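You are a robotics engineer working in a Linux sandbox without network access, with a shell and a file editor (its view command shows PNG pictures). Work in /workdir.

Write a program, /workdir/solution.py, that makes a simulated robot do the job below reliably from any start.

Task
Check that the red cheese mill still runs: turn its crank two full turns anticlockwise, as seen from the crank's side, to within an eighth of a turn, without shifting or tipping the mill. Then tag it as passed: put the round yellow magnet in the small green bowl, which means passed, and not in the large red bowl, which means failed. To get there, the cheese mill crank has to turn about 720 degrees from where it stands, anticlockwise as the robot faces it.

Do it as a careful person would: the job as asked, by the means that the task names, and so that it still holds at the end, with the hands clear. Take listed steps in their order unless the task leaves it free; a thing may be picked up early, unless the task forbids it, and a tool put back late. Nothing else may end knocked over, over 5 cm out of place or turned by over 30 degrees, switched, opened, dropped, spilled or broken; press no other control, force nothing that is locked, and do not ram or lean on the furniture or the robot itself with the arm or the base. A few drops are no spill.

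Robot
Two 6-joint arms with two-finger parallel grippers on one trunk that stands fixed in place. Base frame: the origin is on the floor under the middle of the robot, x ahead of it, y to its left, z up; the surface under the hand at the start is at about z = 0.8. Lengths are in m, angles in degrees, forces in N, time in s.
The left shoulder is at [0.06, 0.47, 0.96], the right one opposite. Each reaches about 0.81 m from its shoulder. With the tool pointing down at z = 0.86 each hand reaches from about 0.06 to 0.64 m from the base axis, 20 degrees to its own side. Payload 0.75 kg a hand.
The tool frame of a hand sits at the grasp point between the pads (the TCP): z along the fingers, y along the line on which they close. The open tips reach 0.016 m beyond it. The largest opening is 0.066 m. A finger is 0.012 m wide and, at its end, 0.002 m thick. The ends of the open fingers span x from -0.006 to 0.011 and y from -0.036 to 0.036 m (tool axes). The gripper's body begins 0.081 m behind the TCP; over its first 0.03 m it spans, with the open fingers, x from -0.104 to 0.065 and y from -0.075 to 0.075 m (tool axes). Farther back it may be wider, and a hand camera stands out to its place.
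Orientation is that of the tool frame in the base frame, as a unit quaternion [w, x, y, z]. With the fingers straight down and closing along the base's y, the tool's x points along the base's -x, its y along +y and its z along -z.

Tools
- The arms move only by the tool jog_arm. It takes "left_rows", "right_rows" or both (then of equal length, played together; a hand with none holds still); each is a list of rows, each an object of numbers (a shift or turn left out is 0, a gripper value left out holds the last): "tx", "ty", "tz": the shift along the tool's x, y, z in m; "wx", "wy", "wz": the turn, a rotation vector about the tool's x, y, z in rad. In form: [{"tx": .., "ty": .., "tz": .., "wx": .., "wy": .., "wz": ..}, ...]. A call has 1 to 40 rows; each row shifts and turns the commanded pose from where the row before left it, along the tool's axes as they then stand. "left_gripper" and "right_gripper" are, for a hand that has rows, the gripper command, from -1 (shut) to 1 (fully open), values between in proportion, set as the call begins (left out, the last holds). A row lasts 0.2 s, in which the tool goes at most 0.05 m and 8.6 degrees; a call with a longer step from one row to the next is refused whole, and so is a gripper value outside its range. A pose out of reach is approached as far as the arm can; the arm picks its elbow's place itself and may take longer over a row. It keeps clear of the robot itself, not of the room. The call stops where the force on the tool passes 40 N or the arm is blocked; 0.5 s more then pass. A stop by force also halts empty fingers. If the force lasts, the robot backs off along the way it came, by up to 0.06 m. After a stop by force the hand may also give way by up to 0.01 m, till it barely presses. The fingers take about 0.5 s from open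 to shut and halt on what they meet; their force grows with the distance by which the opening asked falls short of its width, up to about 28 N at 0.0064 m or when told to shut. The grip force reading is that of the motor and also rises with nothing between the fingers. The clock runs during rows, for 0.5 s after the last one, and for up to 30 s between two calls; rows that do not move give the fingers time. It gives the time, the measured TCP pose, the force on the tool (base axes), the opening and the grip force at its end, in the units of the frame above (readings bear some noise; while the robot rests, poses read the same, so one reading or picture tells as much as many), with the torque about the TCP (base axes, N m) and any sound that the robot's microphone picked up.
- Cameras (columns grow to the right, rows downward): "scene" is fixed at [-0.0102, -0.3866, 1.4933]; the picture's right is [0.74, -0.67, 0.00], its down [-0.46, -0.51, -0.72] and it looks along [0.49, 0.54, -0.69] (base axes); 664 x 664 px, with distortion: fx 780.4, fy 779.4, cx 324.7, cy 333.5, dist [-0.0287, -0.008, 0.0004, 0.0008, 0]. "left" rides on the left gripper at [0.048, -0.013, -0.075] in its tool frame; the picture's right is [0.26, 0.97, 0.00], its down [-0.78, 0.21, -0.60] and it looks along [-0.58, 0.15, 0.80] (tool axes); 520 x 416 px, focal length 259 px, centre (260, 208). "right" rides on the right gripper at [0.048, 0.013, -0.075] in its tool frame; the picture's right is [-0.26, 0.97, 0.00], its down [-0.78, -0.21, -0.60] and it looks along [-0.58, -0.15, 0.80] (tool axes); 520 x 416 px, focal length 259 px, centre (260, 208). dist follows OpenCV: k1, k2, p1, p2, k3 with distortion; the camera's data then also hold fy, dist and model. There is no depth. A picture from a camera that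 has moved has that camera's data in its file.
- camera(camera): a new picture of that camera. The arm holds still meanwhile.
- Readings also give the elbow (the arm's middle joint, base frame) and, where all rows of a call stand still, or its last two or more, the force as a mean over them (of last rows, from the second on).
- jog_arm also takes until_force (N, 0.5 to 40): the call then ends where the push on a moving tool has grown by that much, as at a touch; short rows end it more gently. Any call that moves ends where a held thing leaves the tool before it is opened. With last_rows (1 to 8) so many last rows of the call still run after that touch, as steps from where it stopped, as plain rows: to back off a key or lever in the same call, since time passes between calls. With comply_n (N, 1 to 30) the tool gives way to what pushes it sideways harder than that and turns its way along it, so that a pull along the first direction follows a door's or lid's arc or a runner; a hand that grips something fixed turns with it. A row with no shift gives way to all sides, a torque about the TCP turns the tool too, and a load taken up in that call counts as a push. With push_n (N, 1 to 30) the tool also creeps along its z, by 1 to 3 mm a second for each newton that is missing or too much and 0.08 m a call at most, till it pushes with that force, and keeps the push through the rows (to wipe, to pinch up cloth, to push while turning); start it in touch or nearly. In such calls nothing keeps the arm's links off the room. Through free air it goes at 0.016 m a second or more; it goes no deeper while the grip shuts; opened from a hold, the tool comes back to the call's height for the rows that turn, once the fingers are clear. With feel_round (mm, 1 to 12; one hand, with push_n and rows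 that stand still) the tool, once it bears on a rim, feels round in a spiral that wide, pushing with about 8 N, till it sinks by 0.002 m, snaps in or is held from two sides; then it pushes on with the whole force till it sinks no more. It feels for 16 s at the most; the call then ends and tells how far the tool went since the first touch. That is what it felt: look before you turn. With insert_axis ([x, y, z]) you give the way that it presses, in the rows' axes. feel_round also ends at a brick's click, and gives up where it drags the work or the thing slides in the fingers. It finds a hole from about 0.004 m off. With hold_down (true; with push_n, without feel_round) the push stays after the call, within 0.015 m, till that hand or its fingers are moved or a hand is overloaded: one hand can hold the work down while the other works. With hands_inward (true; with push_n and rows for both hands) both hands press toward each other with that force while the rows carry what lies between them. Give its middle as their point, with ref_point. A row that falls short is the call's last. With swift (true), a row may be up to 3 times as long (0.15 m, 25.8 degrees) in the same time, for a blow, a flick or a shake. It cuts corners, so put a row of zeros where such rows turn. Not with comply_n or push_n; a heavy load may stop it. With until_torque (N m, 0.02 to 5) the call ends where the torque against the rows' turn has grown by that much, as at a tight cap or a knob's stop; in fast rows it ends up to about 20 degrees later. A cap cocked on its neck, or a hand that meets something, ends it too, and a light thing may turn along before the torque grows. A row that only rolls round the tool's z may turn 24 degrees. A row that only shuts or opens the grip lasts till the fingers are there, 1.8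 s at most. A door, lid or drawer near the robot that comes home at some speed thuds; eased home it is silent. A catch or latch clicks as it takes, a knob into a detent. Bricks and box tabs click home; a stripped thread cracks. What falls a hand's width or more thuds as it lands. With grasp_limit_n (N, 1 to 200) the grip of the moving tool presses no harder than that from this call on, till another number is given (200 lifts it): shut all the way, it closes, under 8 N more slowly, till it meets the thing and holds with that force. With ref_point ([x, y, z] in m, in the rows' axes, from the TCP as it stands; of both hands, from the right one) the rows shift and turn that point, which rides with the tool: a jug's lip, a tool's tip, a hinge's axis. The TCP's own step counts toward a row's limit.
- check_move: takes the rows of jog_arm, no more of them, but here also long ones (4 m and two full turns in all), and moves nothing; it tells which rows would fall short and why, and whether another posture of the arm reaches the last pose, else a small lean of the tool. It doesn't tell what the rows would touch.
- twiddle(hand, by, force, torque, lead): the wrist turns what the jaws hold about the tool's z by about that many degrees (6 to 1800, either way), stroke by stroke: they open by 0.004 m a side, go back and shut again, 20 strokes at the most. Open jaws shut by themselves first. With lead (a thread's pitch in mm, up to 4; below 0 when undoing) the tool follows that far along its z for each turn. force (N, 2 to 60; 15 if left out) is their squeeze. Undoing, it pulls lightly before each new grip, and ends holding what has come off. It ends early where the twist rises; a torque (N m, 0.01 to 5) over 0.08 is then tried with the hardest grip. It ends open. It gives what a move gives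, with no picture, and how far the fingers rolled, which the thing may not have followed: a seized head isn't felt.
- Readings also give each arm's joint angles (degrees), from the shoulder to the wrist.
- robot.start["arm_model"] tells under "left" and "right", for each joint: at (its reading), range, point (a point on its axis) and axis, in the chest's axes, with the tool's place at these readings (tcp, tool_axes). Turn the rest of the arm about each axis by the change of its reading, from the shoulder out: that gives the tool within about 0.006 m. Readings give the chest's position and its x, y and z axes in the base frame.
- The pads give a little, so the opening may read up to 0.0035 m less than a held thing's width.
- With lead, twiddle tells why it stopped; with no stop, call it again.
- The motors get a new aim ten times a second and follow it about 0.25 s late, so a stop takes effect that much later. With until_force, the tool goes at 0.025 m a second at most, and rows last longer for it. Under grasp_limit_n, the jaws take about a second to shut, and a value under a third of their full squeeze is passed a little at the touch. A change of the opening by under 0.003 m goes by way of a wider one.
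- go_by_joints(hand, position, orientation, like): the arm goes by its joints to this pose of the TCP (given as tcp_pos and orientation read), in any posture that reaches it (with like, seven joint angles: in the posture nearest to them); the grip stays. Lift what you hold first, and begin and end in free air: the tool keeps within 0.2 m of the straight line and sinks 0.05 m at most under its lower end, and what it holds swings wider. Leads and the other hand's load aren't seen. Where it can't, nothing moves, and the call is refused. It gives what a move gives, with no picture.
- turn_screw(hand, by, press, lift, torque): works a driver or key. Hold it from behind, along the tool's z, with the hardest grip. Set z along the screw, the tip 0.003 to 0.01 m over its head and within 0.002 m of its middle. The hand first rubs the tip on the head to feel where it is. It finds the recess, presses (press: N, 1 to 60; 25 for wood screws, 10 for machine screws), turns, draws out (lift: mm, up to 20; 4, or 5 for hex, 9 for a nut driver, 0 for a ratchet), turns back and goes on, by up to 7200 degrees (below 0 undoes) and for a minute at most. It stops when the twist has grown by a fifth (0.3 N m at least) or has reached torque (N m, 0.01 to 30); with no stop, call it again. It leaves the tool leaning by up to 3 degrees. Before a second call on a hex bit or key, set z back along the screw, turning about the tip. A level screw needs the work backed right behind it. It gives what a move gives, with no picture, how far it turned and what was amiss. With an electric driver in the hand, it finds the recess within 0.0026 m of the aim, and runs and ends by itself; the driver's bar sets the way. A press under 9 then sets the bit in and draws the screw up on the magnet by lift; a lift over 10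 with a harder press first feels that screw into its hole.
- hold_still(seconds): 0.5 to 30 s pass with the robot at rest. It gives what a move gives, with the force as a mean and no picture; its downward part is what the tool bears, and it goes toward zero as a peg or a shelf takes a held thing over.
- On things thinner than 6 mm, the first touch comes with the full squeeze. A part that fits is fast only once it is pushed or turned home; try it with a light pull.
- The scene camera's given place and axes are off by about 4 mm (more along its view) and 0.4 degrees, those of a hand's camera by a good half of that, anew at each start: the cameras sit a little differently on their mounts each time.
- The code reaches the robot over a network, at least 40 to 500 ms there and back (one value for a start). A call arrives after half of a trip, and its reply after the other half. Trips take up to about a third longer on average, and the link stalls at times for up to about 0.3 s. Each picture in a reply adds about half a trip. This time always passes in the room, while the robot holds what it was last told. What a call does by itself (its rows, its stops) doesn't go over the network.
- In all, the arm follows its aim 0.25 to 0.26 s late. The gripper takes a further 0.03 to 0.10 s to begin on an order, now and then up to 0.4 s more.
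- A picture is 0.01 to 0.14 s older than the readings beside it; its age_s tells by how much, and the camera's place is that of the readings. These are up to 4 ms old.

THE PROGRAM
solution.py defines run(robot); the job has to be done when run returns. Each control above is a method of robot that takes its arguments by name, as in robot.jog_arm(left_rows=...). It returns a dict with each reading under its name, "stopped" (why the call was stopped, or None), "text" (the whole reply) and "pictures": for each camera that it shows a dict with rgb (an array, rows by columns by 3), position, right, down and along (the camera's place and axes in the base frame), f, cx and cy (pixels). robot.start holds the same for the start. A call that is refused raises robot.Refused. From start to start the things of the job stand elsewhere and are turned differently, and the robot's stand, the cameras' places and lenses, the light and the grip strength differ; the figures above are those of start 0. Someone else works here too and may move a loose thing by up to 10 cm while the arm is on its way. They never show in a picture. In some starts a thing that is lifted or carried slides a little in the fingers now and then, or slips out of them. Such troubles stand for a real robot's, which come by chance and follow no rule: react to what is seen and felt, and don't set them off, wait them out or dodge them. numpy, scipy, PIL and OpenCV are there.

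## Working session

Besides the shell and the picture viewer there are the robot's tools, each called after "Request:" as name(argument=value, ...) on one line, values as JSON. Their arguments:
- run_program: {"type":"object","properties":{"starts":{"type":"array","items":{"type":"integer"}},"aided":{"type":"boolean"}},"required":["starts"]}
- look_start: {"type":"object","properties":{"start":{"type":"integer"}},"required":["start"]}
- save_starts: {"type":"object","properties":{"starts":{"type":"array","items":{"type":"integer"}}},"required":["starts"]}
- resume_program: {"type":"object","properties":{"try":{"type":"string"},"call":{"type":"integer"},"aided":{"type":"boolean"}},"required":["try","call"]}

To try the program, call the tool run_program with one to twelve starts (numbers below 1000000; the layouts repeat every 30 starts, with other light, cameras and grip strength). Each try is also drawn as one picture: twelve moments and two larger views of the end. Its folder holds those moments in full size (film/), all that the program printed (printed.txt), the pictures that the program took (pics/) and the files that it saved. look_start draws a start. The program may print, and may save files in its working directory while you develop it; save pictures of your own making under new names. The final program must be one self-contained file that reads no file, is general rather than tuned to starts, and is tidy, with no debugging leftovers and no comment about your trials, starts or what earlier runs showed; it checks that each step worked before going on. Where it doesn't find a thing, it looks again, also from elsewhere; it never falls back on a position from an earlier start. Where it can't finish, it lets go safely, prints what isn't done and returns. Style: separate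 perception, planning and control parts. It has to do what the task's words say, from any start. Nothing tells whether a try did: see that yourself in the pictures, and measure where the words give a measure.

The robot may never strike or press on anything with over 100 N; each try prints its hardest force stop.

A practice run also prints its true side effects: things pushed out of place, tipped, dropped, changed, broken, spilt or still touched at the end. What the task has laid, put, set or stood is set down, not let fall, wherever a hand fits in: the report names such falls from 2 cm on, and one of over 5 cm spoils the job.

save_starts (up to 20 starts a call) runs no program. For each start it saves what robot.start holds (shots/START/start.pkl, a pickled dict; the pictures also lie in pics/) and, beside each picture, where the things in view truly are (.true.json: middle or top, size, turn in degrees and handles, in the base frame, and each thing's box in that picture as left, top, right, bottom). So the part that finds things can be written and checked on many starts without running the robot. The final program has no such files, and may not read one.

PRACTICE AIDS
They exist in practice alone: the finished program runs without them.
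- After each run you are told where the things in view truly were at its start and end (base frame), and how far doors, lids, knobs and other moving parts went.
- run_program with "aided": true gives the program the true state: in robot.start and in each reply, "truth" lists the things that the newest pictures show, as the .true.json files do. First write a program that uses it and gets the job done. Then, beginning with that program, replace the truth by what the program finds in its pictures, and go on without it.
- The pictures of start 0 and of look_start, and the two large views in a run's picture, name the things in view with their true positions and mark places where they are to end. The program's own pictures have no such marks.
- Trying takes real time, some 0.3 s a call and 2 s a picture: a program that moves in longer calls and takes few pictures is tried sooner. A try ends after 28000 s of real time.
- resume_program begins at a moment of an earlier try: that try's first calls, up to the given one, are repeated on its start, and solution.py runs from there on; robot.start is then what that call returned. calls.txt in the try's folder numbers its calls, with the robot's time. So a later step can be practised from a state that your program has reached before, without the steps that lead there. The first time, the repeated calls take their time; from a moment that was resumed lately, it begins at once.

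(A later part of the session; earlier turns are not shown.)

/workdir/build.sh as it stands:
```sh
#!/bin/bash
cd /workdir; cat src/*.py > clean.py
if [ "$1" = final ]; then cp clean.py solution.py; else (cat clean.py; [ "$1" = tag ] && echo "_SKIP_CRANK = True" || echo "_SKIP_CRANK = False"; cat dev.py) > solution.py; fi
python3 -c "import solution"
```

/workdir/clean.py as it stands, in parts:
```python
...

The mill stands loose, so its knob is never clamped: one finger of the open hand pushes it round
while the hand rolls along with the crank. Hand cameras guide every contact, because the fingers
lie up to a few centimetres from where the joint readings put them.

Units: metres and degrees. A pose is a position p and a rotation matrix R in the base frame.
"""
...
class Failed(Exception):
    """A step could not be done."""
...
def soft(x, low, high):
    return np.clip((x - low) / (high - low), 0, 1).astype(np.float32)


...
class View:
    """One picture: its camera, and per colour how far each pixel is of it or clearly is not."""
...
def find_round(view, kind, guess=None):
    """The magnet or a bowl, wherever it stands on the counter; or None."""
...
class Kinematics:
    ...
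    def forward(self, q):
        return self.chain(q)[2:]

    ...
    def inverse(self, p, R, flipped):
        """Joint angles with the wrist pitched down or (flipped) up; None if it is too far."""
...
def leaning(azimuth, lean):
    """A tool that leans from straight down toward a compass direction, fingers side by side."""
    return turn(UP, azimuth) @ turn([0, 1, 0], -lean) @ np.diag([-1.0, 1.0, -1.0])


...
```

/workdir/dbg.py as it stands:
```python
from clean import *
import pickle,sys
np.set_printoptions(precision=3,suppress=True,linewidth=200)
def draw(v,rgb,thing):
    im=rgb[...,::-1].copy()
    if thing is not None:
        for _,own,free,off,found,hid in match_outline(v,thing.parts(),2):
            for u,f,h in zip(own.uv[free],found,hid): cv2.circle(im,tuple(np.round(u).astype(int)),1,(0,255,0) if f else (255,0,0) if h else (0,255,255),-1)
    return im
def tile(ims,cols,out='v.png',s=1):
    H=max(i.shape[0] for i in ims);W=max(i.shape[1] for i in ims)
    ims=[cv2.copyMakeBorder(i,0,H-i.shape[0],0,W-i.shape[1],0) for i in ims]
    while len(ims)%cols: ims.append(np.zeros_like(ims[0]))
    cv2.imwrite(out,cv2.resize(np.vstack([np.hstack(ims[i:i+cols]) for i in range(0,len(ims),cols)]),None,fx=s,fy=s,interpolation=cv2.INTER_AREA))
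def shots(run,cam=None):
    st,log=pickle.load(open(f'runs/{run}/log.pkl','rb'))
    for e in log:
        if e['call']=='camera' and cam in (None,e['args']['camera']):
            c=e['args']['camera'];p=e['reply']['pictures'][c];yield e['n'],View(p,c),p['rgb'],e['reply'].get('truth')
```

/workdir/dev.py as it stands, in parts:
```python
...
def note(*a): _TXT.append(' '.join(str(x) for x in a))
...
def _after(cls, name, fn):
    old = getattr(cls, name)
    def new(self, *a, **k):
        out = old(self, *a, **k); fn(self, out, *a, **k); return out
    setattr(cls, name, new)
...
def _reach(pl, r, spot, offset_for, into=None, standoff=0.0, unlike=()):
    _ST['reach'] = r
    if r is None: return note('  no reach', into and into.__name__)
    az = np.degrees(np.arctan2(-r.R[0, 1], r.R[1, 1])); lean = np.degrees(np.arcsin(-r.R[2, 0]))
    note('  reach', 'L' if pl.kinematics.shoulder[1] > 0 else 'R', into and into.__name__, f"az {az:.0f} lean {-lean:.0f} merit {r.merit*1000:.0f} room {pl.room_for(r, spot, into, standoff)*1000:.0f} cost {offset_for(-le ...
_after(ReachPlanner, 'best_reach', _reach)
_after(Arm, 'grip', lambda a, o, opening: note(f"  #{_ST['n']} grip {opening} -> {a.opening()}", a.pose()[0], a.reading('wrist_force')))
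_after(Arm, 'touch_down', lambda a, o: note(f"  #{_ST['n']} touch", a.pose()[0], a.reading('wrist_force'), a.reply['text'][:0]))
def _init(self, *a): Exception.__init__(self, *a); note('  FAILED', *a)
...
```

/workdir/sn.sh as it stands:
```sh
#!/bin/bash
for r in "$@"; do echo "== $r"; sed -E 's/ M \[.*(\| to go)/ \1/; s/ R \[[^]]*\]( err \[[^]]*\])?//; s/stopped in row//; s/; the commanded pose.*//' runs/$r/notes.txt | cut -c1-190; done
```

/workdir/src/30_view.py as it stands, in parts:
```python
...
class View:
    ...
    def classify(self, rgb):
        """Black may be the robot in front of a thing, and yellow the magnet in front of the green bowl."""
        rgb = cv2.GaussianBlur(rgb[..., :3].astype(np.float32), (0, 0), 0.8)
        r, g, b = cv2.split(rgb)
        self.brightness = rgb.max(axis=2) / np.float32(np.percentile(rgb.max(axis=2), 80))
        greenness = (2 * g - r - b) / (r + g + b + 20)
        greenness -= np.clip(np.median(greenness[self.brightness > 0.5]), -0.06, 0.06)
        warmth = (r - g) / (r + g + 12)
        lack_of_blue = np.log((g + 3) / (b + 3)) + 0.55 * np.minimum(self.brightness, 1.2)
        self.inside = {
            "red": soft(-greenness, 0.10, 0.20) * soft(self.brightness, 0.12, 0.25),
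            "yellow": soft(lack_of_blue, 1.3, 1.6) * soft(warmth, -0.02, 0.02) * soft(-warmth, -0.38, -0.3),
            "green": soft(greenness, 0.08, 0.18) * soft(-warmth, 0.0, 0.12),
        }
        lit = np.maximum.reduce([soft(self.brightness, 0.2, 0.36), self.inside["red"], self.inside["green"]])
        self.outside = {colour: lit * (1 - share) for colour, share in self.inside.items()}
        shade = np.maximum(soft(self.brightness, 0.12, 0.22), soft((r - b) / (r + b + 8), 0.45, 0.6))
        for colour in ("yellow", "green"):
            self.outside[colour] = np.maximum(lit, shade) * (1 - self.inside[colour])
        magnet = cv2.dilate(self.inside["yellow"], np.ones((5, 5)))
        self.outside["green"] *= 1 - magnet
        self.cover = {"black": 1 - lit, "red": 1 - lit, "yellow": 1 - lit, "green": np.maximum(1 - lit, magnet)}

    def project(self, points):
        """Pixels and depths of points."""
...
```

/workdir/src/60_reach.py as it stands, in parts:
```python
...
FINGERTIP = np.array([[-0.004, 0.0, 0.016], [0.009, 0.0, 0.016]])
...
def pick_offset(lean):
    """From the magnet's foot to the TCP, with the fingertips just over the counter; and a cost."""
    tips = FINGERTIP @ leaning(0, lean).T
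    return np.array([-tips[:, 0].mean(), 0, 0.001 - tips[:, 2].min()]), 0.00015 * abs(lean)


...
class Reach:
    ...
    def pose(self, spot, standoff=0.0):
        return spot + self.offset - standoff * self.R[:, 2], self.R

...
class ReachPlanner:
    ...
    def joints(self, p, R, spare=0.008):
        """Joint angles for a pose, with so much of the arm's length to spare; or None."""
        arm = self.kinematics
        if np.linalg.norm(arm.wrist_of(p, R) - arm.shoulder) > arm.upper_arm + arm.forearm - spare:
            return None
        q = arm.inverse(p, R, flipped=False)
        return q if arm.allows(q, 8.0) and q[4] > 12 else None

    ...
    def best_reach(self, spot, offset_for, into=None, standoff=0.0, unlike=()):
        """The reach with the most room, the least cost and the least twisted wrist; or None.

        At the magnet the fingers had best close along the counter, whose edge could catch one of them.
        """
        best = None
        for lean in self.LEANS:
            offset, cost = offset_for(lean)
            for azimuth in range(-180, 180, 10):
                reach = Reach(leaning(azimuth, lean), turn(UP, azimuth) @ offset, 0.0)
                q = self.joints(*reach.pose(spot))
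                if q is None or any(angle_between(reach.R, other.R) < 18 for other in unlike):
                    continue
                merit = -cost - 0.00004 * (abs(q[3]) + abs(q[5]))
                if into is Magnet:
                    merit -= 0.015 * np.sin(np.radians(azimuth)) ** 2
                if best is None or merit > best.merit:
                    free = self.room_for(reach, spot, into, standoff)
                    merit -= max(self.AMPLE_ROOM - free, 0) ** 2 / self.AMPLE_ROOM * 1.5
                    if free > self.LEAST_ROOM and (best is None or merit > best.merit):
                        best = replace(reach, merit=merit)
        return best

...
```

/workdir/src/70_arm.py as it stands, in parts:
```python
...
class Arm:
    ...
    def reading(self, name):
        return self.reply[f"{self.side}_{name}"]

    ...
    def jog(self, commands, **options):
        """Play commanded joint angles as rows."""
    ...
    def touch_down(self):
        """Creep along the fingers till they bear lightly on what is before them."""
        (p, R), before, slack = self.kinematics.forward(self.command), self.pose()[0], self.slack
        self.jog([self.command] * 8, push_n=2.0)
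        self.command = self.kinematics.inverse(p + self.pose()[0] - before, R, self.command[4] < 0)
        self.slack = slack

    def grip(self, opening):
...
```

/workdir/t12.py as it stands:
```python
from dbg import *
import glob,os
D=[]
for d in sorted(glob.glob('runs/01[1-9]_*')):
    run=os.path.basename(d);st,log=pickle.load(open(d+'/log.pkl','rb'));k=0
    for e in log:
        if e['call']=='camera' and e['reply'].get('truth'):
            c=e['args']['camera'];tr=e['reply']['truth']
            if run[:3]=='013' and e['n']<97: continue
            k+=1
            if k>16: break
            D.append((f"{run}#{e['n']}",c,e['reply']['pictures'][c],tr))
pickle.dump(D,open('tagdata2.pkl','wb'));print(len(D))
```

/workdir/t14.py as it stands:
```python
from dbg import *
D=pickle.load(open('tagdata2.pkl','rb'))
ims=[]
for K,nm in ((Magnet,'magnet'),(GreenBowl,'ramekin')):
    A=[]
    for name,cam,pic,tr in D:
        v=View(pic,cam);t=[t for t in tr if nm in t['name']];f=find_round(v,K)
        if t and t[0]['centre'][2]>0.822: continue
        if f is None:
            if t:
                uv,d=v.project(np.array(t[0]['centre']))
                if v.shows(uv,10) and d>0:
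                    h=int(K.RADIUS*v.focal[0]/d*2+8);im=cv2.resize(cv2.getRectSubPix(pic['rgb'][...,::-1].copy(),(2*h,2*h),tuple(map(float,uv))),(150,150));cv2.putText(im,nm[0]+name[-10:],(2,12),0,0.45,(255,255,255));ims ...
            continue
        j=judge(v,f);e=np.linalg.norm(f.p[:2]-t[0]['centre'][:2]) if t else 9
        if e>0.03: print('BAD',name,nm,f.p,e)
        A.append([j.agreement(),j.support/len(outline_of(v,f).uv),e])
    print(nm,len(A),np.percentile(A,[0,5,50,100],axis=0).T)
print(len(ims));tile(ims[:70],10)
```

```bash
cd /workdir && python3 - <<'EOF'
def sub(f,a,b):
    s=open(f).read(); assert s.count(a)==1,(f,a,s.count(a)); open(f,'w').write(s.replace(a,b))
sub('src/70_arm.py','''        (p, R), before, slack = self.kinematics.forward(self.command), self.pose()[0], self.slack
        self.jog([self.command] * 8, push_n=2.0)
        self.command = self.kinematics.inverse(p + self.pose()[0] - before, R, self.command[4] < 0)
        self.slack = slack
''','''        for _ in range(4):
            (p, R), before, slack = self.kinematics.forward(self.command), self.pose()[0], self.slack
            self.jog([self.command] * 10, push_n=3.0)
            advance = self.pose()[0] - before
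            command = self.kinematics.inverse(p + advance, R, self.command[4] < 0)
            self.command, self.slack = self.joints() if command is None else command, slack
            if advance @ R[:, 2] < 0.002:
                return
        raise Failed(f"the {self.side} hand does not meet the counter")
''')
sub('src/60_reach.py','''    """From the magnet's foot to the TCP, with the fingertips just over the counter; and a cost."""
    tips = FINGERTIP @ leaning(0, lean).T
    return np.array([-tips[:, 0].mean(), 0, 0.001 - tips[:, 2].min()]), 0.00015 * abs(lean)
''','''    """From the magnet's foot to the TCP, with the fingertips on the counter; and a cost.

    Leaning fingers grip with their rear corners, so their tips go a little past the middle.
    """
    tips = FINGERTIP @ leaning(0, lean).T
    return np.array([0.00012 * lean - tips[:, 0].mean(), 0, -tips[:, 2].min()]), 0.00015 * abs(lean)
''')
sub('dev.py','lean {-lean:.0f}','lean {lean:.0f}')
sub('dev.py','offset_for(-lean)','offset_for(lean)')
sub('dev.py','''_after(Arm, 'touch_down',''','''_after(Arm, 'jog', lambda a, o, c, **k: 'push_n' in k and note(f"    #{_ST['n']} push", a.pose()[0], a.reading('wrist_force')))
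_after(Arm, 'touch_down',''')
EOF
./build.sh tag
```

```text
(no output)
```

Request:
run_program(starts=[72,42,12,71,61,63,74,67], aided=true)

```text
start 72: the program ran to its end; ended at 72 s after 29 calls; force stops 0; side effects: none; picture: runs/019_start72/film.png
truly, at the start (base frame, m): cheese mill crank middle [0.432, 0.2, 0.9], turned to -0.0 degrees (shut 0.0, open 360.0); fridge magnet middle [0.398, 0.128, 0.804], turned -147.0 degrees; ramekin middle [0.35, -0.017, 0.821], turned 70.0 degrees; mixing bowl middle [0.49, -0.175, 0.836], turned 90.0 degrees; rotary cheese mill middle [0.51, 0.194, 0.923], turned -180.0 degrees
truly, at the end (base frame, m): cheese mill crank middle [0.432, 0.2, 0.9], turned to -0.0 degrees (shut 0.0, open 360.0); fridge magnet middle [0.34, -0.016, 0.808], turned -46.0 degrees; ramekin middle [0.346, -0.017, 0.821], turned 73.0 degrees; rotary cheese mill middle [0.51, 0.194, 0.923], turned -180.0 degrees; mixing bowl middle [0.49, -0.175, 0.836], turned 90.0 degrees
truly, parts that move: cheese mill crank turns from 0 (shut) to 360 (open) degrees: -0 at the start, -0 to -0 on the way, -0 at the end; dog walking cupboard door turns from 0 (shut) to 88 (open) degrees: 0 at the start, 0 to 0 on the way, 0 at the end
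Done: the crank has turned 0 degrees and the magnet lies in the green bowl.

start 42: the program ran to its end; ended at 92 s after 39 calls; force stops 0; side effects: none; picture: runs/019_start42/film.png
truly, at the start (base frame, m): cheese mill crank middle [0.432, 0.2, 0.9], turned to -0.0 degrees (shut 0.0, open 360.0); fridge magnet middle [0.398, 0.128, 0.804], turned -147.0 degrees; ramekin middle [0.35, -0.017, 0.821], turned 70.0 degrees; rotary cheese mill middle [0.51, 0.194, 0.923], turned 180.0 degrees; mixing bowl middle [0.49, -0.175, 0.836], turned 90.0 degrees
truly, at the end (base frame, m): cheese mill crank middle [0.432, 0.2, 0.9], turned to -0.0 degrees (shut 0.0, open 360.0); fridge magnet middle [0.343, -0.022, 0.808], turned -41.0 degrees; ramekin middle [0.343, -0.018, 0.821], turned 72.0 degrees; rotary cheese mill middle [0.51, 0.194, 0.923], turned 180.0 degrees; mixing bowl middle [0.49, -0.175, 0.836], turned 90.0 degrees
truly, parts that move: cheese mill crank turns from 0 (shut) to 360 (open) degrees: -0 at the start, -0 to -0 on the way, -0 at the end
Done: the crank has turned 0 degrees and the magnet lies in the green bowl.

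start 12: the program ran to its end; ended at 75 s after 28 calls; force stops 0; side effects: none; picture: runs/019_start12/film.png
truly, at the start (base frame, m): cheese mill crank middle [0.432, 0.2, 0.9], turned to -0.0 degrees (shut 0.0, open 360.0); fridge magnet middle [0.398, 0.128, 0.804], turned -147.0 degrees; ramekin middle [0.35, -0.017, 0.821], turned 70.0 degrees; mixing bowl middle [0.49, -0.175, 0.836], turned 90.0 degrees; rotary cheese mill middle [0.51, 0.194, 0.923], turned 180.0 degrees
truly, at the end (base frame, m): cheese mill crank middle [0.432, 0.2, 0.9], turned to -0.0 degrees (shut 0.0, open 360.0); fridge magnet middle [0.351, -0.023, 0.808], turned -49.0 degrees; ramekin middle [0.35, -0.017, 0.821], turned 70.0 degrees; rotary cheese mill middle [0.51, 0.194, 0.923], turned 180.0 degrees; mixing bowl middle [0.49, -0.175, 0.836], turned 90.0 degrees
truly, parts that move: cheese mill crank turns from 0 (shut) to 360 (open) degrees: -0 at the start, -0 to -0 on the way, -0 at the end; dog walking cupboard door turns from 0 (shut) to 88 (open) degrees: 0 at the start, 0 to 0 on the way, 0 at the end
Done: the crank has turned 0 degrees and the magnet lies in the green bowl.

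start 71: the program ran to its end; ended at 80 s after 35 calls; force stops 0; side effects: none; picture: runs/019_start71/film.png
truly, at the start (base frame, m): cheese mill crank middle [0.432, 0.2, 0.9], turned to -0.0 degrees (shut 0.0, open 360.0); fridge magnet middle [0.29, -0.085, 0.804], turned -146.0 degrees; ramekin middle [0.528, 0.035, 0.821], turned -25.0 degrees; mixing bowl middle [0.49, -0.169, 0.836], turned 90.0 degrees; rotary cheese mill middle [0.51, 0.194, 0.923], turned -180.0 degrees
truly, at the end (base frame, m): cheese mill crank middle [0.432, 0.2, 0.9], turned to -0.0 degrees (shut 0.0, open 360.0); fridge magnet middle [0.529, 0.033, 0.808], turned 45.0 degrees; ramekin middle [0.528, 0.032, 0.821], turned -29.0 degrees; rotary cheese mill middle [0.51, 0.194, 0.923], turned -180.0 degrees; mixing bowl middle [0.49, -0.169, 0.836], turned 90.0 degrees
truly, parts that move: cheese mill crank turns from 0 (shut) to 360 (open) degrees: -0 at the start, -0 to -0 on the way, -0 at the end; dog walking cupboard door turns from 0 (shut) to 88 (open) degrees: 0 at the start, 0 to 0 on the way, 0 at the end
Done: the crank has turned 0 degrees and the magnet lies in the green bowl.

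start 61: the program ran to its end; ended at 54 s after 24 calls; force stops 0; side effects: none; picture: runs/019_start61/film.png
truly, at the start (base frame, m): cheese mill crank middle [0.482, 0.15, 0.9], turned to -0.0 degrees (shut 0.0, open 360.0); fridge magnet middle [0.403, -0.227, 0.804], turned -14.0 degrees; ramekin middle [0.52, -0.109, 0.821], turned 98.0 degrees; rotary cheese mill middle [0.56, 0.144, 0.923], turned 180.0 degrees; mixing bowl middle [0.54, -0.37, 0.836], turned 90.0 degrees
truly, at the end (base frame, m): cheese mill crank middle [0.482, 0.15, 0.9], turned to -0.0 degrees (shut 0.0, open 360.0); fridge magnet middle [0.522, -0.105, 0.808], turned 47.0 degrees; ramekin middle [0.52, -0.109, 0.821], turned 98.0 degrees; mixing bowl middle [0.54, -0.37, 0.836], turned 90.0 degrees; rotary cheese mill middle [0.56, 0.144, 0.923], turned 180.0 degrees
truly, parts that move: cheese mill crank turns from 0 (shut) to 360 (open) degrees: -0 at the start, -0 to -0 on the way, -0 at the end
Done: the crank has turned 0 degrees and the magnet lies in the green bowl.

start 63: the program ran to its end; ended at 66 s after 30 calls; force stops 0; side effects: none; picture: runs/019_start63/film.png
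truly, at the start (base frame, m): cheese mill crank middle [0.432, 0.15, 0.9], turned to -0.0 degrees (shut 0.0, open 360.0); fridge magnet middle [0.436, -0.083, 0.804], turned -51.0 degrees; ramekin middle [0.607, -0.106, 0.821], turned -18.0 degrees; rotary cheese mill middle [0.51, 0.144, 0.923], turned -180.0 degrees; mixing bowl middle [0.56, -0.28, 0.836], turned 90.0 degrees
truly, at the end (base frame, m): cheese mill crank middle [0.432, 0.15, 0.9], turned to -0.0 degrees (shut 0.0, open 360.0); fridge magnet middle [0.607, -0.099, 0.808], turned 119.0 degrees; ramekin middle [0.604, -0.101, 0.821], turned -17.0 degrees; rotary cheese mill middle [0.51, 0.144, 0.923], turned -180.0 degrees
truly, parts that move: cheese mill crank turns from 0 (shut) to 360 (open) degrees: -0 at the start, -0 to -0 on the way, -0 at the end
Done: the crank has turned 0 degrees and the magnet lies in the green bowl.

start 74: the program ran to its end; ended at 65 s after 30 calls; force stops 0; side effects: none; picture: runs/019_start74/film.png
truly, at the start (base frame, m): cheese mill crank middle [0.532, 0.15, 0.9], turned to -0.0 degrees (shut 0.0, open 360.0); fridge magnet middle [0.487, -0.14, 0.804], turned 39.0 degrees; ramekin middle [0.681, -0.155, 0.821], turned 108.0 degrees; rotary cheese mill middle [0.61, 0.144, 0.923], turned 180.0 degrees; mixing bowl middle [0.59, -0.327, 0.836], turned 90.0 degrees
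truly, at the end (base frame, m): cheese mill crank middle [0.532, 0.15, 0.9], turned to -0.0 degrees (shut 0.0, open 360.0); fridge magnet middle [0.687, -0.156, 0.808], turned -116.0 degrees; ramekin middle [0.681, -0.155, 0.821], turned 108.0 degrees
truly, parts that move: cheese mill crank turns from 0 (shut) to 360 (open) degrees: -0 at the start, -0 to -0 on the way, -0 at the end
Done: the crank has turned 0 degrees and the magnet lies in the green bowl.

start 67: the program ran to its end; ended at 58 s after 28 calls; force stops 0; side effects: none; picture: runs/019_start67/film.png
truly, at the start (base frame, m): cheese mill crank middle [0.532, 0.1, 0.9], turned to -0.0 degrees (shut 0.0, open 360.0); fridge magnet middle [0.407, -0.303, 0.804], turned -76.0 degrees; ramekin middle [0.665, -0.254, 0.821], turned -134.0 degrees; rotary cheese mill middle [0.61, 0.094, 0.923], turned 180.0 degrees; mixing bowl middle [0.59, -0.509, 0.836], turned 90.0 degrees
truly, at the end (base frame, m): cheese mill crank middle [0.532, 0.1, 0.9], turned to -0.0 degrees (shut 0.0, open 360.0); fridge magnet middle [0.67, -0.253, 0.808], turned 108.0 degrees; ramekin middle [0.664, -0.254, 0.821], turned -133.0 degrees
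truly, parts that move: cheese mill crank turns from 0 (shut) to 360 (open) degrees: -0 at the start, -0 to -0 on the way, -0 at the end
Done: the crank has turned 0 degrees and the magnet lies in the green bowl.
```

```bash
cd /workdir && for r in runs/019_*; do echo "== $r"; grep -B1 -E "push|FAIL|STOP|SOUND|grip 0.0 |grip 0.036" $r/notes.txt | grep -v '^--' | sed -E 's/ M \[.*(\| to go)/ \1/' | grep -v touch | cut -c1-150; done
```

```text
== runs/019_start12
#13 t=38 left Magnet off [-9.  4.  9.] w 0.0541 | to go tool [ 3.  2. 10.] dz -7 F [0.7, -2.1, 5.1] z 0.8322 
    #14 push [0.3888 0.1336 0.8165] [-0.3, 0.0, 5.4]
    #15 push [0.3903 0.1335 0.8131] [-4.9, 2.6, 9.9]
    #16 push [0.3903 0.1335 0.8131] [-6.0, 1.9, 9.3]
  #17 grip 0.0 -> 0.0284 [0.3913 0.1333 0.8127] [-6.5, 7.9, 5.8]
#22 t=58 left GreenBowl,RedBowl off [-14.  -5.   9.] w 0.0284 | to go tool [ 1. -2. 66.] dz -66 F [3.1, -4.4, 5.1] z 0.9099 
  #24 grip 0.036 -> 0.0361 [ 0.341  -0.0149  0.8458] [2.7, -3.6, 5.4]
== runs/019_start42
#23 t=56 left Magnet off [-7.  1. -2.] w 0.0538 | to go tool [-0. -0.  7.] dz -6 F [-8.8, 11.4, 4.2] z 0.8195 
    #24 push [0.3884 0.1308 0.8128] [-10.1, 10.3, 9.0]
    #25 push [0.3889 0.1306 0.8127] [-7.5, 5.7, 9.6]
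  #26 grip 0.0 -> 0.0282 [0.3903 0.1298 0.8126] [-7.7, 11.3, 6.6]
#33 t=76 left GreenBowl,RedBowl off [ -9. -12.  -1.] w 0.0282 | to go tool [-0. -0. 60.] dz -60 F [2.4, -2.9, 5.5] z 0.8943 
  #35 grip 0.036 -> 0.0355 [ 0.3409 -0.0196  0.8244] [4.5, -6.1, 6.1]
== runs/019_start61
#10 t=22 right Magnet off [5. 3. 2.] w 0.0541 | to go tool [-1.  1.  7.] dz -7 F [3.2, 2.0, 6.5] z 0.8256 
    #11 push [ 0.4006 -0.2287  0.816 ] [3.2, 0.9, 11.3]
    #12 push [ 0.4006 -0.2288  0.816 ] [-1.8, -3.2, 10.1]
  #13 grip 0.0 -> 0.0287 [ 0.4008 -0.2338  0.8158] [-2.1, -5.5, 12.2]
#18 t=36 right GreenBowl off [ 8. -0.  2.] w 0.0287 | to go tool [-1. -3. 57.] dz -56 F [-17.1, -11.2, 0.4] z 0.8884 
  #20 grip 0.036 -> 0.0363 [ 0.52   -0.1093  0.8323] [0.0, 0.1, 0.2]
== runs/019_start63
#14 t=28 right GreenBowl,Magnet off [5. 8. 1.] w 0.0541 | to go tool [-1. -1. 11.] dz -11 F [1.4, 2.3, 6.2] z 0.828 
    #15 push [ 0.4765 -0.1312  0.8178] [-2.1, -0.7, 8.3]
    #16 push [ 0.4765 -0.1313  0.8178] [2.2, 1.6, 9.0]
  #17 grip 0.0 -> 0.0284 [ 0.4758 -0.1299  0.8176] [-1.4, 0.7, 7.9]
#24 t=48 right GreenBowl off [-8. 13. -4.] w 0.0284 | to go tool [-2.  2. 58.] dz -51 F [-14.2, -11.9, 1.3] z 0.8855 
  #26 grip 0.036 -> 0.0367 [ 0.6091 -0.1047  0.8335] [-22.7, -18.3, 2.1]
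== runs/019_start67
#12 t=22 right Magnet off [-6.  5. -0.] w 0.0539 | to go tool [-1.  2.  9.] dz -9 F [-9.4, -3.3, -1.2] z 0.8247 
    #13 push [ 0.4099 -0.3084  0.8176] [-5.3, -2.9, 8.5]
    #14 push [ 0.4101 -0.3084  0.8175] [-1.2, 0.8, 8.4]
  #15 grip 0.0 -> 0.0281 [ 0.4102 -0.3082  0.8173] [-6.8, -2.2, 4.6]
#22 t=41 right GreenBowl off [-21.   9. -11.] w 0.0281 | to go tool [ 0.  0. 62.] dz -54 F [-20.6, -6.8, 0.7] z 0.8814 
  #24 grip 0.036 -> 0.0362 [ 0.6691 -0.2682  0.8292] [-18.9, -7.1, 2.7]
== runs/019_start71
#19 t=41 left Magnet,RedBowl off [ 2.  8. -6.] w 0.054 | to go tool [ 0.  2. 18.] dz -18 F [-10.8, 27.3, 1.8] z 0.829 
    #20 push [ 0.289  -0.0835  0.8194] [-9.1, 19.5, 8.9]
    #21 push [ 0.2892 -0.0838  0.8194] [-9.9, 23.7, 6.8]
  #22 grip 0.0 -> 0.0283 [ 0.2895 -0.0855  0.8188] [-1.4, -2.6, 10.1]
#29 t=62 left GreenBowl off [-10.  25. -18.] w 0.0283 | to go tool [-1.  1. 60.] dz -50 F [16.2, -23.9, -3.6] z 0.8735 
  #31 grip 0.036 -> 0.0361 [0.5307 0.0459 0.8311] [-13.8, 16.5, 2.2]
== runs/019_start72
#13 t=37 left Magnet off [1. 9. 2.] w 0.0541 | to go tool [ 2.  2. 11.] dz -9 F [-2.1, 0.4, 4.5] z 0.8271 
    #14 push [0.388  0.1337 0.814 ] [-7.1, 4.9, 11.6]
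    #15 push [0.388  0.1336 0.814 ] [-4.0, 2.5, 9.0]
  #16 grip 0.0 -> 0.0286 [0.3888 0.1334 0.8139] [-2.3, -0.3, 7.3]
#23 t=56 left GreenBowl,RedBowl off [-8. -5. -0.] w 0.0286 | to go tool [ 1.  2. 59.] dz -59 F [2.8, -2.9, 6.6] z 0.8938 
  #25 grip 0.036 -> 0.0363 [ 0.3408 -0.0179  0.8343] [0.7, 0.0, 4.9]
== runs/019_start74
#16 t=29 right Magnet off [-2. -5. -3.] w 0.0541 | to go tool [-3.  1. 11.] dz -8 F [-13.3, -10.8, 4.4] z 0.8242 
    #17 push [ 0.5433 -0.1897  0.8184] [-11.2, -6.2, 7.9]
    #18 push [ 0.5443 -0.1895  0.8185] [-14.8, -7.5, 8.2]
  #19 grip 0.0 -> 0.0284 [ 0.5461 -0.1906  0.818 ] [-14.3, -11.0, 6.2]
#24 t=46 right GreenBowl off [-11.  -2.  -4.] w 0.0284 | to go tool [-1. -2. 58.] dz -42 F [-17.5, -13.8, 3.0] z 0.8864 
  #26 grip 0.036 -> 0.0367 [ 0.6834 -0.1552  0.8436] [-11.4, -8.3, -0.8]
```

```bash
cd /workdir && ./sn.sh 019_start12 | head -14; python3 - <<'EOF'
from dbg import *
ims=[]
for run,ns in (('019_start12',(9,11,13)),('019_start72',(13,))):
  for n,v,rgb,tr in shots(run):
    if n in ns:
        m=find_round(v,Magnet);uv=v.project(m.p)[0].astype(int);t=[t for t in tr if 'magnet' in t['name']][0]
        print(n,m.p,m.R[:,2],np.linalg.norm(m.p-v.origin),np.linalg.norm(np.array(t['centre'])-[0,0,0.0045]-v.origin),v.focal)
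        for im in (rgb[...,::-1],draw(v,rgb,m),cv2.cvtColor((v.inside['yellow']*255).astype(np.uint8),cv2.COLOR_GRAY2BGR)):
            ims.append(cv2.resize(im[uv[1]-60:uv[1]+60,uv[0]-60:uv[0]+60],None,fx=2.2,fy=2.2,interpolation=cv2.INTER_NEAREST))
tile(ims,6)
EOF
```

```text
== 019_start12
#3 t=6 scene GreenBowl,RedBowl off [0. 0. 0.] w 0.0658 G [ 0.357 -0.015] err [7. 2.] 
  reach R None az 60 lean 10 merit -1 room 170 cost 1
#5 t=14 right GreenBowl,Magnet,MillBody,RedBowl off [0. 0. 0.] w 0.0658 M [0.403 0.128] err [5. 0.] G [ 0.355 -0.01 ] err [5. 7.] 
  reach R Magnet az 30 lean 40 merit -24 room 15 cost 6
  reach R GreenBowl az 60 lean -0 merit -13 room 61 cost 13
  reach L Magnet az -160 lean -30 merit -12 room 26 cost 4
  reach L GreenBowl az -60 lean -0 merit -13 room 44 cost 13
  #7 grip 0.054 -> 0.0541 [0.197  0.3015 1.0993] [8.1, -7.0, 5.9]
  reach L Magnet az -160 lean -30 merit -12 room 26 cost 4
#9 t=33 left Magnet off [-13.   2.  14.] w 0.0541 | to go tool [-2. -7. 70.] dz -62 F [-5.0, 7.7, 2.8] z 0.8914 
#11 t=36 left Magnet off [-11.   4.  12.] w 0.0541 | to go tool [ 4. -3. 36.] dz -29 F [0.0, -2.8, 6.8] z 0.8568 
#13 t=38 left Magnet off [-9.  4.  9.] w 0.0541 | to go tool [ 3.  2. 10.] dz -7 F [0.7, -2.1, 5.1] z 0.8322 
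    #14 push [0.3888 0.1336 0.8165] [-0.3, 0.0, 5.4]
9 [0.39  0.13  0.814] [-0.001 -0.001  1.   ] 0.17033631108730554 0.18591277524688818 [258.9 258.9]
11 [0.392 0.132 0.812] [-0.    -0.002  1.   ] 0.1357877031746287 0.14933197916052668 [258.9 258.9]
13 [0.394 0.132 0.809] [ 0.002 -0.     1.   ] 0.11266675350879124 0.12331338126902516 [258.9 258.9]
13 [0.395 0.135 0.802] [ 0.002 -0.002  1.   ] 0.1142662586704202 0.11775168788599158 [258.9 258.9]
```

View /workdir/v.png

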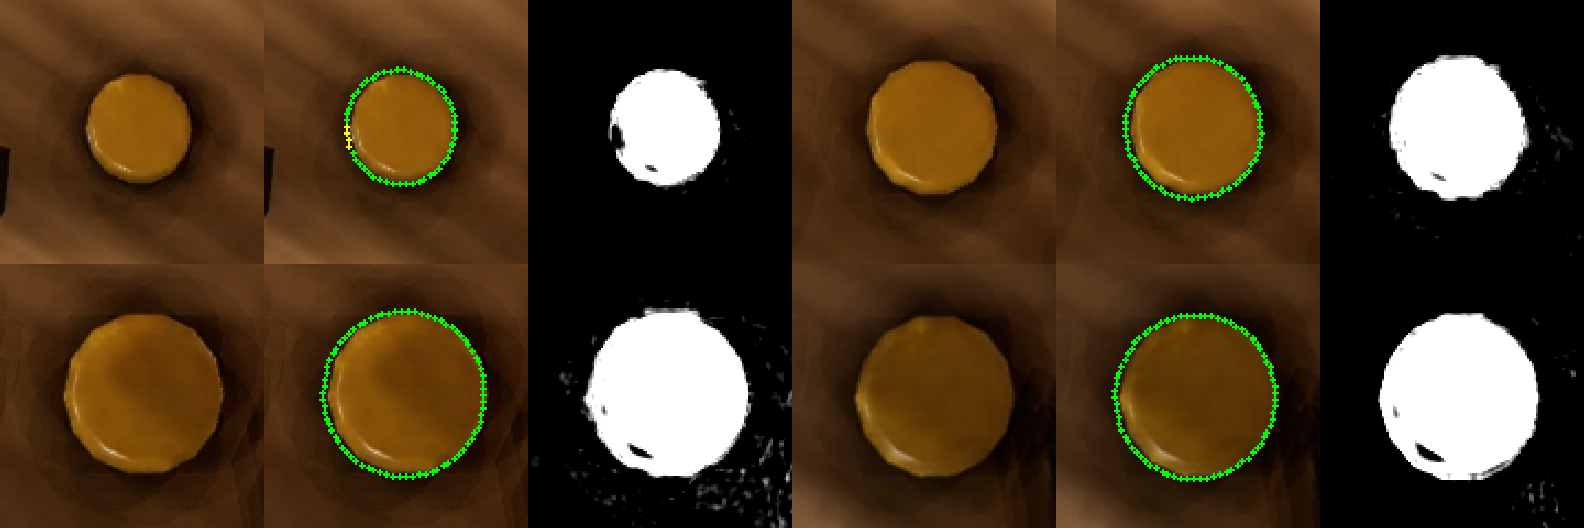

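```bash
cd /workdir && sed -i "s/runs\/01\[1-9\]_\*/runs\/01[1-59]_*/" t12.py && python3 t12.py && cat > t15.py <<'EOF'
from dbg import *
import clean
D=pickle.load(open('tagdata2.pkl','rb'))
old=View.classify
def make(lo,hi,k):
    def classify(self,rgb):
        old(self,rgb)
        if lo is None: return
        r,g,b=cv2.split(cv2.GaussianBlur(rgb[...,:3].astype(np.float32),(0,0),0.8))
        y=g-b; f=soft(y/np.maximum(cv2.dilate(y,np.ones((k,k))),1),lo,hi)
        sh=self.outside['yellow']/np.maximum(1-self.inside['yellow'],1e-3)
        shade=np.maximum.reduce([soft(self.brightness,0.12,0.22),soft((r-b)/(r+b+8),0.45,0.6),1-self.cover['red']])
        self.inside['yellow']=self.inside['yellow']*f;self.outside['yellow']=shade*(1-self.inside['yellow'])
    return classify
for par in ((None,0,0),(0.45,0.7,7),(0.5,0.75,7),(0.55,0.8,7)):
    View.classify=make(*par);A={}
    for name,cam,pic,tr in D:
        t=[t for t in tr if 'magnet' in t['name']]
        if cam=='scene' or not t or t[0]['centre'][2]>0.8055: continue
        v=View(pic,cam);d=np.linalg.norm(np.array(t[0]['centre'])-[0,0,0.0045]-v.origin)
        if d>0.21: continue
        f=find_round(v,Magnet)
        if f is None: A.setdefault('miss',[]).append(1);continue
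        A.setdefault(name.split('#')[0],[]).append((np.linalg.norm(f.p-v.origin)-d)*1000)
    m=len(A.pop('miss',[]));e=np.concatenate(list(A.values()))
    print(par,len(e),m,'mean',e.mean().round(1),'sd',e.std().round(1),np.percentile(e,[0,5,50,95,100]).round(1),np.round(np.mean(A['019_start12']),1))
EOF
time python3 t15.py
```

```text
390
(None, 0, 0) 186 1 mean -3.3 sd 4.4 [-16.5 -11.   -2.8   3.4   7.7] -13.3
(0.45, 0.7, 7) 185 2 mean 1.9 sd 3.2 [-6.3 -3.6  2.2  7.  10.7] -4.2
(0.5, 0.75, 7) 185 2 mean 3.2 sd 3.4 [-5.7 -2.6  3.1  8.7 14.4] -3.3
(0.55, 0.8, 7) 185 2 mean 4.8 sd 3.7 [-5.1 -1.2  4.4 10.9 17.1] -2.2
real	1m18.718s
user	1m17.218s
sys	0m1.881s
```

```bash
cd /workdir && python3 - <<'EOF'
def sub(f,a,b):
    s=open(f).read(); assert s.count(a)==1,(f,a,s.count(a)); open(f,'w').write(s.replace(a,b))
sub('src/30_view.py','''        self.inside = {
''','''        of_nearby_peak = (g - b) / np.maximum(cv2.dilate(g - b, np.ones((7, 7))), 1)
        self.inside = {
''')
sub('src/30_view.py','''soft(-warmth, -0.38, -0.3),
''','''soft(-warmth, -0.38, -0.3)
            * soft(of_nearby_peak, 0.4, 0.66),
''')
EOF
./build.sh tag; sed -i 's/for par in .*:/for par in ((None,0,0),):/' t15.py; python3 t15.py; cat t7.py; python3 t7.py 2>&1 | tail -12; python3 t14.py
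```

```text
(None, 0, 0) 185 2 mean 1.0 sd 3.1 [-6.7 -4.5  1.2  5.9  9.6] -4.9
from dbg import *
D=pickle.load(open('tagdata.pkl','rb'))
KK={'fridge magnet':Magnet,'ramekin':GreenBowl,'mixing bowl':RedBowl}
E={};ims={k:[] for k in KK}
for name,cam,pic,tr in D:
    v=View(pic,cam)
    for k,kind in KK.items():
        t=[t for t in tr if t['name']==k];f=find_round(v,kind)
        box=t and 'box' in t[0]
        if f is None:
            E.setdefault((k,cam=='scene','miss' if box else 'none'),[]).append(name)
            if box:
                l,u,r,b=t[0]['box'];c=((l+r)//2,(u+b)//2);h=max(r-l,b-u)*0.8+4
                ims[k].append((0,name,cv2.resize(cv2.getRectSubPix(pic['rgb'][...,::-1].copy(),(int(2*h),int(2*h)),(float(c[0]),float(c[1]))),(160,160))))
            continue
        e=(f.p-np.r_[t[0]['centre'][:2],0.8])*1000 if t else np.full(3,999.)
        j=judge(v,f);sh=j.support/len(Silhouette(v,f.parts()[0].points).uv)
        E.setdefault((k,cam=='scene','ok'),[]).append(np.r_[e,j.agreement(),sh])
        bad=np.linalg.norm(e)>(15 if cam=='scene' else 40)
        if bad: print('BAD',name,k,e,f.p,j.agreement(),sh)
        uv=Silhouette(v,f.parts()[0].points).uv;c=uv.mean(0);h=np.ptp(uv,axis=0).max()*0.7
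        im=cv2.resize(cv2.getRectSubPix(pic['rgb'][...,::-1].copy(),(int(2*h),int(2*h)),(float(c[0]),float(c[1]))),(160,160))
        for _,own,free,off,found,hid in match_outline(v,f.parts(),2):
            for u,ff,hh in zip(own.uv[free],found,hid): cv2.circle(im,tuple(np.round((u-c)*160/int(2*h)+79.5).astype(int)),1,(255,255,255) if ff else (255,0,0) if hh else (0,255,255),-1)
        ims[k].append((2 if bad else 1,name,im))
for k,v in E.items():
    if k[2]=='ok': a=np.array(v);print(k,len(a),'median',np.median(a,0),'p90',np.percentile(abs(a),90,axis=0)[:3],'p10',np.percentile(a,10,axis=0)[3:])
    else: print(k,len(v))
out=[]
for k in KK:
    ok=[i for i in ims[k] if i[0]==1];miss=[i for i in ims[k] if i[0]==0];bad=[i for i in ims[k] if i[0]==2]
    L=ok[:6]+ok[-12::2]+(bad+miss[::max(1,len(miss)//20)])[:24]
    L+=[(0,'',np.zeros((160,160,3),np.uint8))]*(-len(L)%12)
    for f,n,im in L: cv2.putText(im,'MOB'[f]+n[-16:],(2,12),0,0.4,(255,255,255));out.append(im)
tile(out,12)
('mixing bowl', False, 'ok') 36 median [1.073 0.16  4.611 0.974 0.643] p90 [33.333 19.531 21.688] p10 [0.899 0.399]
('fridge magnet', False, 'none') 35
('ramekin', False, 'none') 21
('mixing bowl', False, 'none') 63
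('ramekin', True, 'miss') 1
('mixing bowl', True, 'ok') 43 median [-0.467  0.753  0.37   0.908  0.648] p90 [ 8.018 11.267  5.113] p10 [0.827 0.367]
('fridge magnet', False, 'miss') 5
('ramekin', False, 'miss') 25
('mixing bowl', True, 'none') 12
('mixing bowl', False, 'miss') 5
('fridge magnet', True, 'none') 5
('ramekin', True, 'none') 6
magnet 276 [[0.714 0.942 1.    1.   ]
 [0.5   0.922 1.    1.   ]
 [0.    0.002 0.006 0.018]]
BAD 019_start71#7 ramekin [0.547 0.011 0.789] 0.03023031204407037
ramekin 254 [[0.677 0.732 0.96  1.   ]
 [0.353 0.446 0.751 1.   ]
 [0.002 0.003 0.007 0.03 ]]
101
```

View /workdir/v.png

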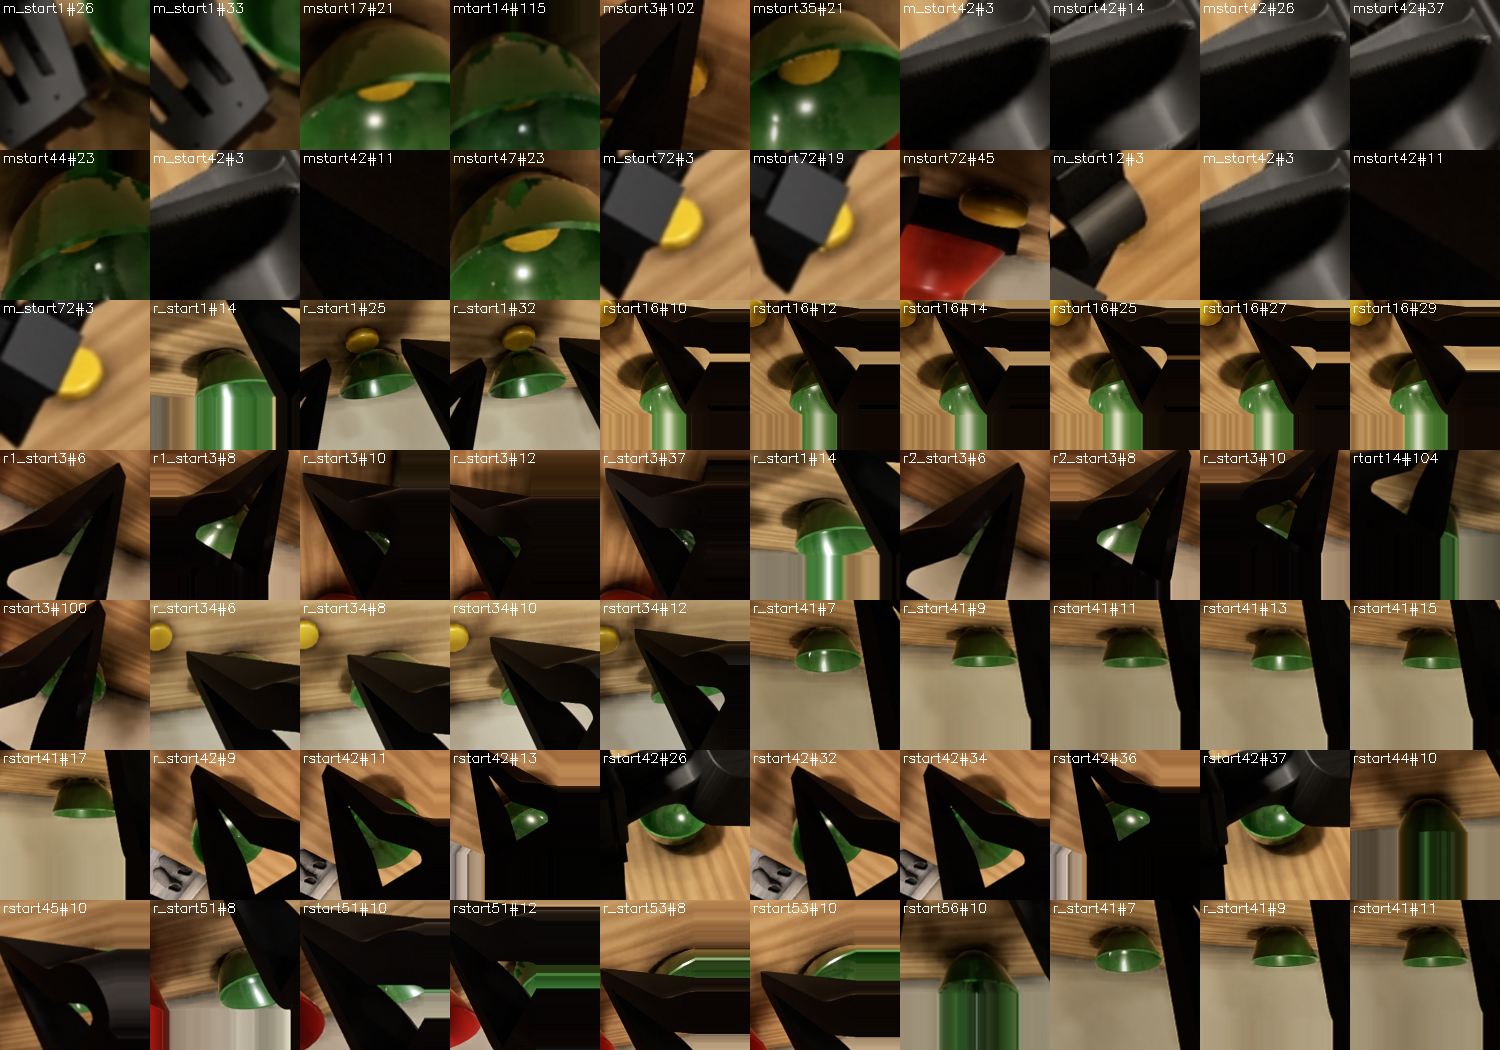

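```bash
cd /workdir && python3 - <<'EOF'
def sub(f,a,b):
    s=open(f).read(); assert s.count(a)==1,(f,a,s.count(a)); open(f,'w').write(s.replace(a,b))
sub('src/10_head.py','''The mill stands loose, so its knob is never clamped: one finger of the open hand pushes it round
while the hand rolls along with the crank. Hand cameras guide every contact, because the fingers
lie up to a few centimetres from where the joint readings put them.
''','''The mill stands loose, so its knob is never clamped: one finger of the open hand pushes it round
while the hand rolls along with the crank. The magnet is pinched off the counter, lowered into the
bowl and then looked for there. Hand cameras guide every contact, because the fingers lie up to a
few centimetres from where the joint readings put them.
''')
EOF
./build.sh; awk 'length>120{print FILENAME": "FNR": "length}' src/*.py; python3 - <<'EOF'
import ast,re
s=open('/workdir/clean.py').read();t=ast.parse(s)
names=set()
for n in ast.walk(t):
    if isinstance(n,(ast.FunctionDef,ast.ClassDef)): names.add(n.name)
    if isinstance(n,ast.Name) and isinstance(n.ctx,ast.Store): names.add(n.id)
    if isinstance(n,ast.Attribute) and isinstance(n.ctx,ast.Store): names.add(n.attr)
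    if isinstance(n,ast.arg): names.add(n.arg)
print([n for n in names if len(re.findall(r'\b'+n+r'\b',s))<2])
EOF
```

```text
['__getitem__']
```

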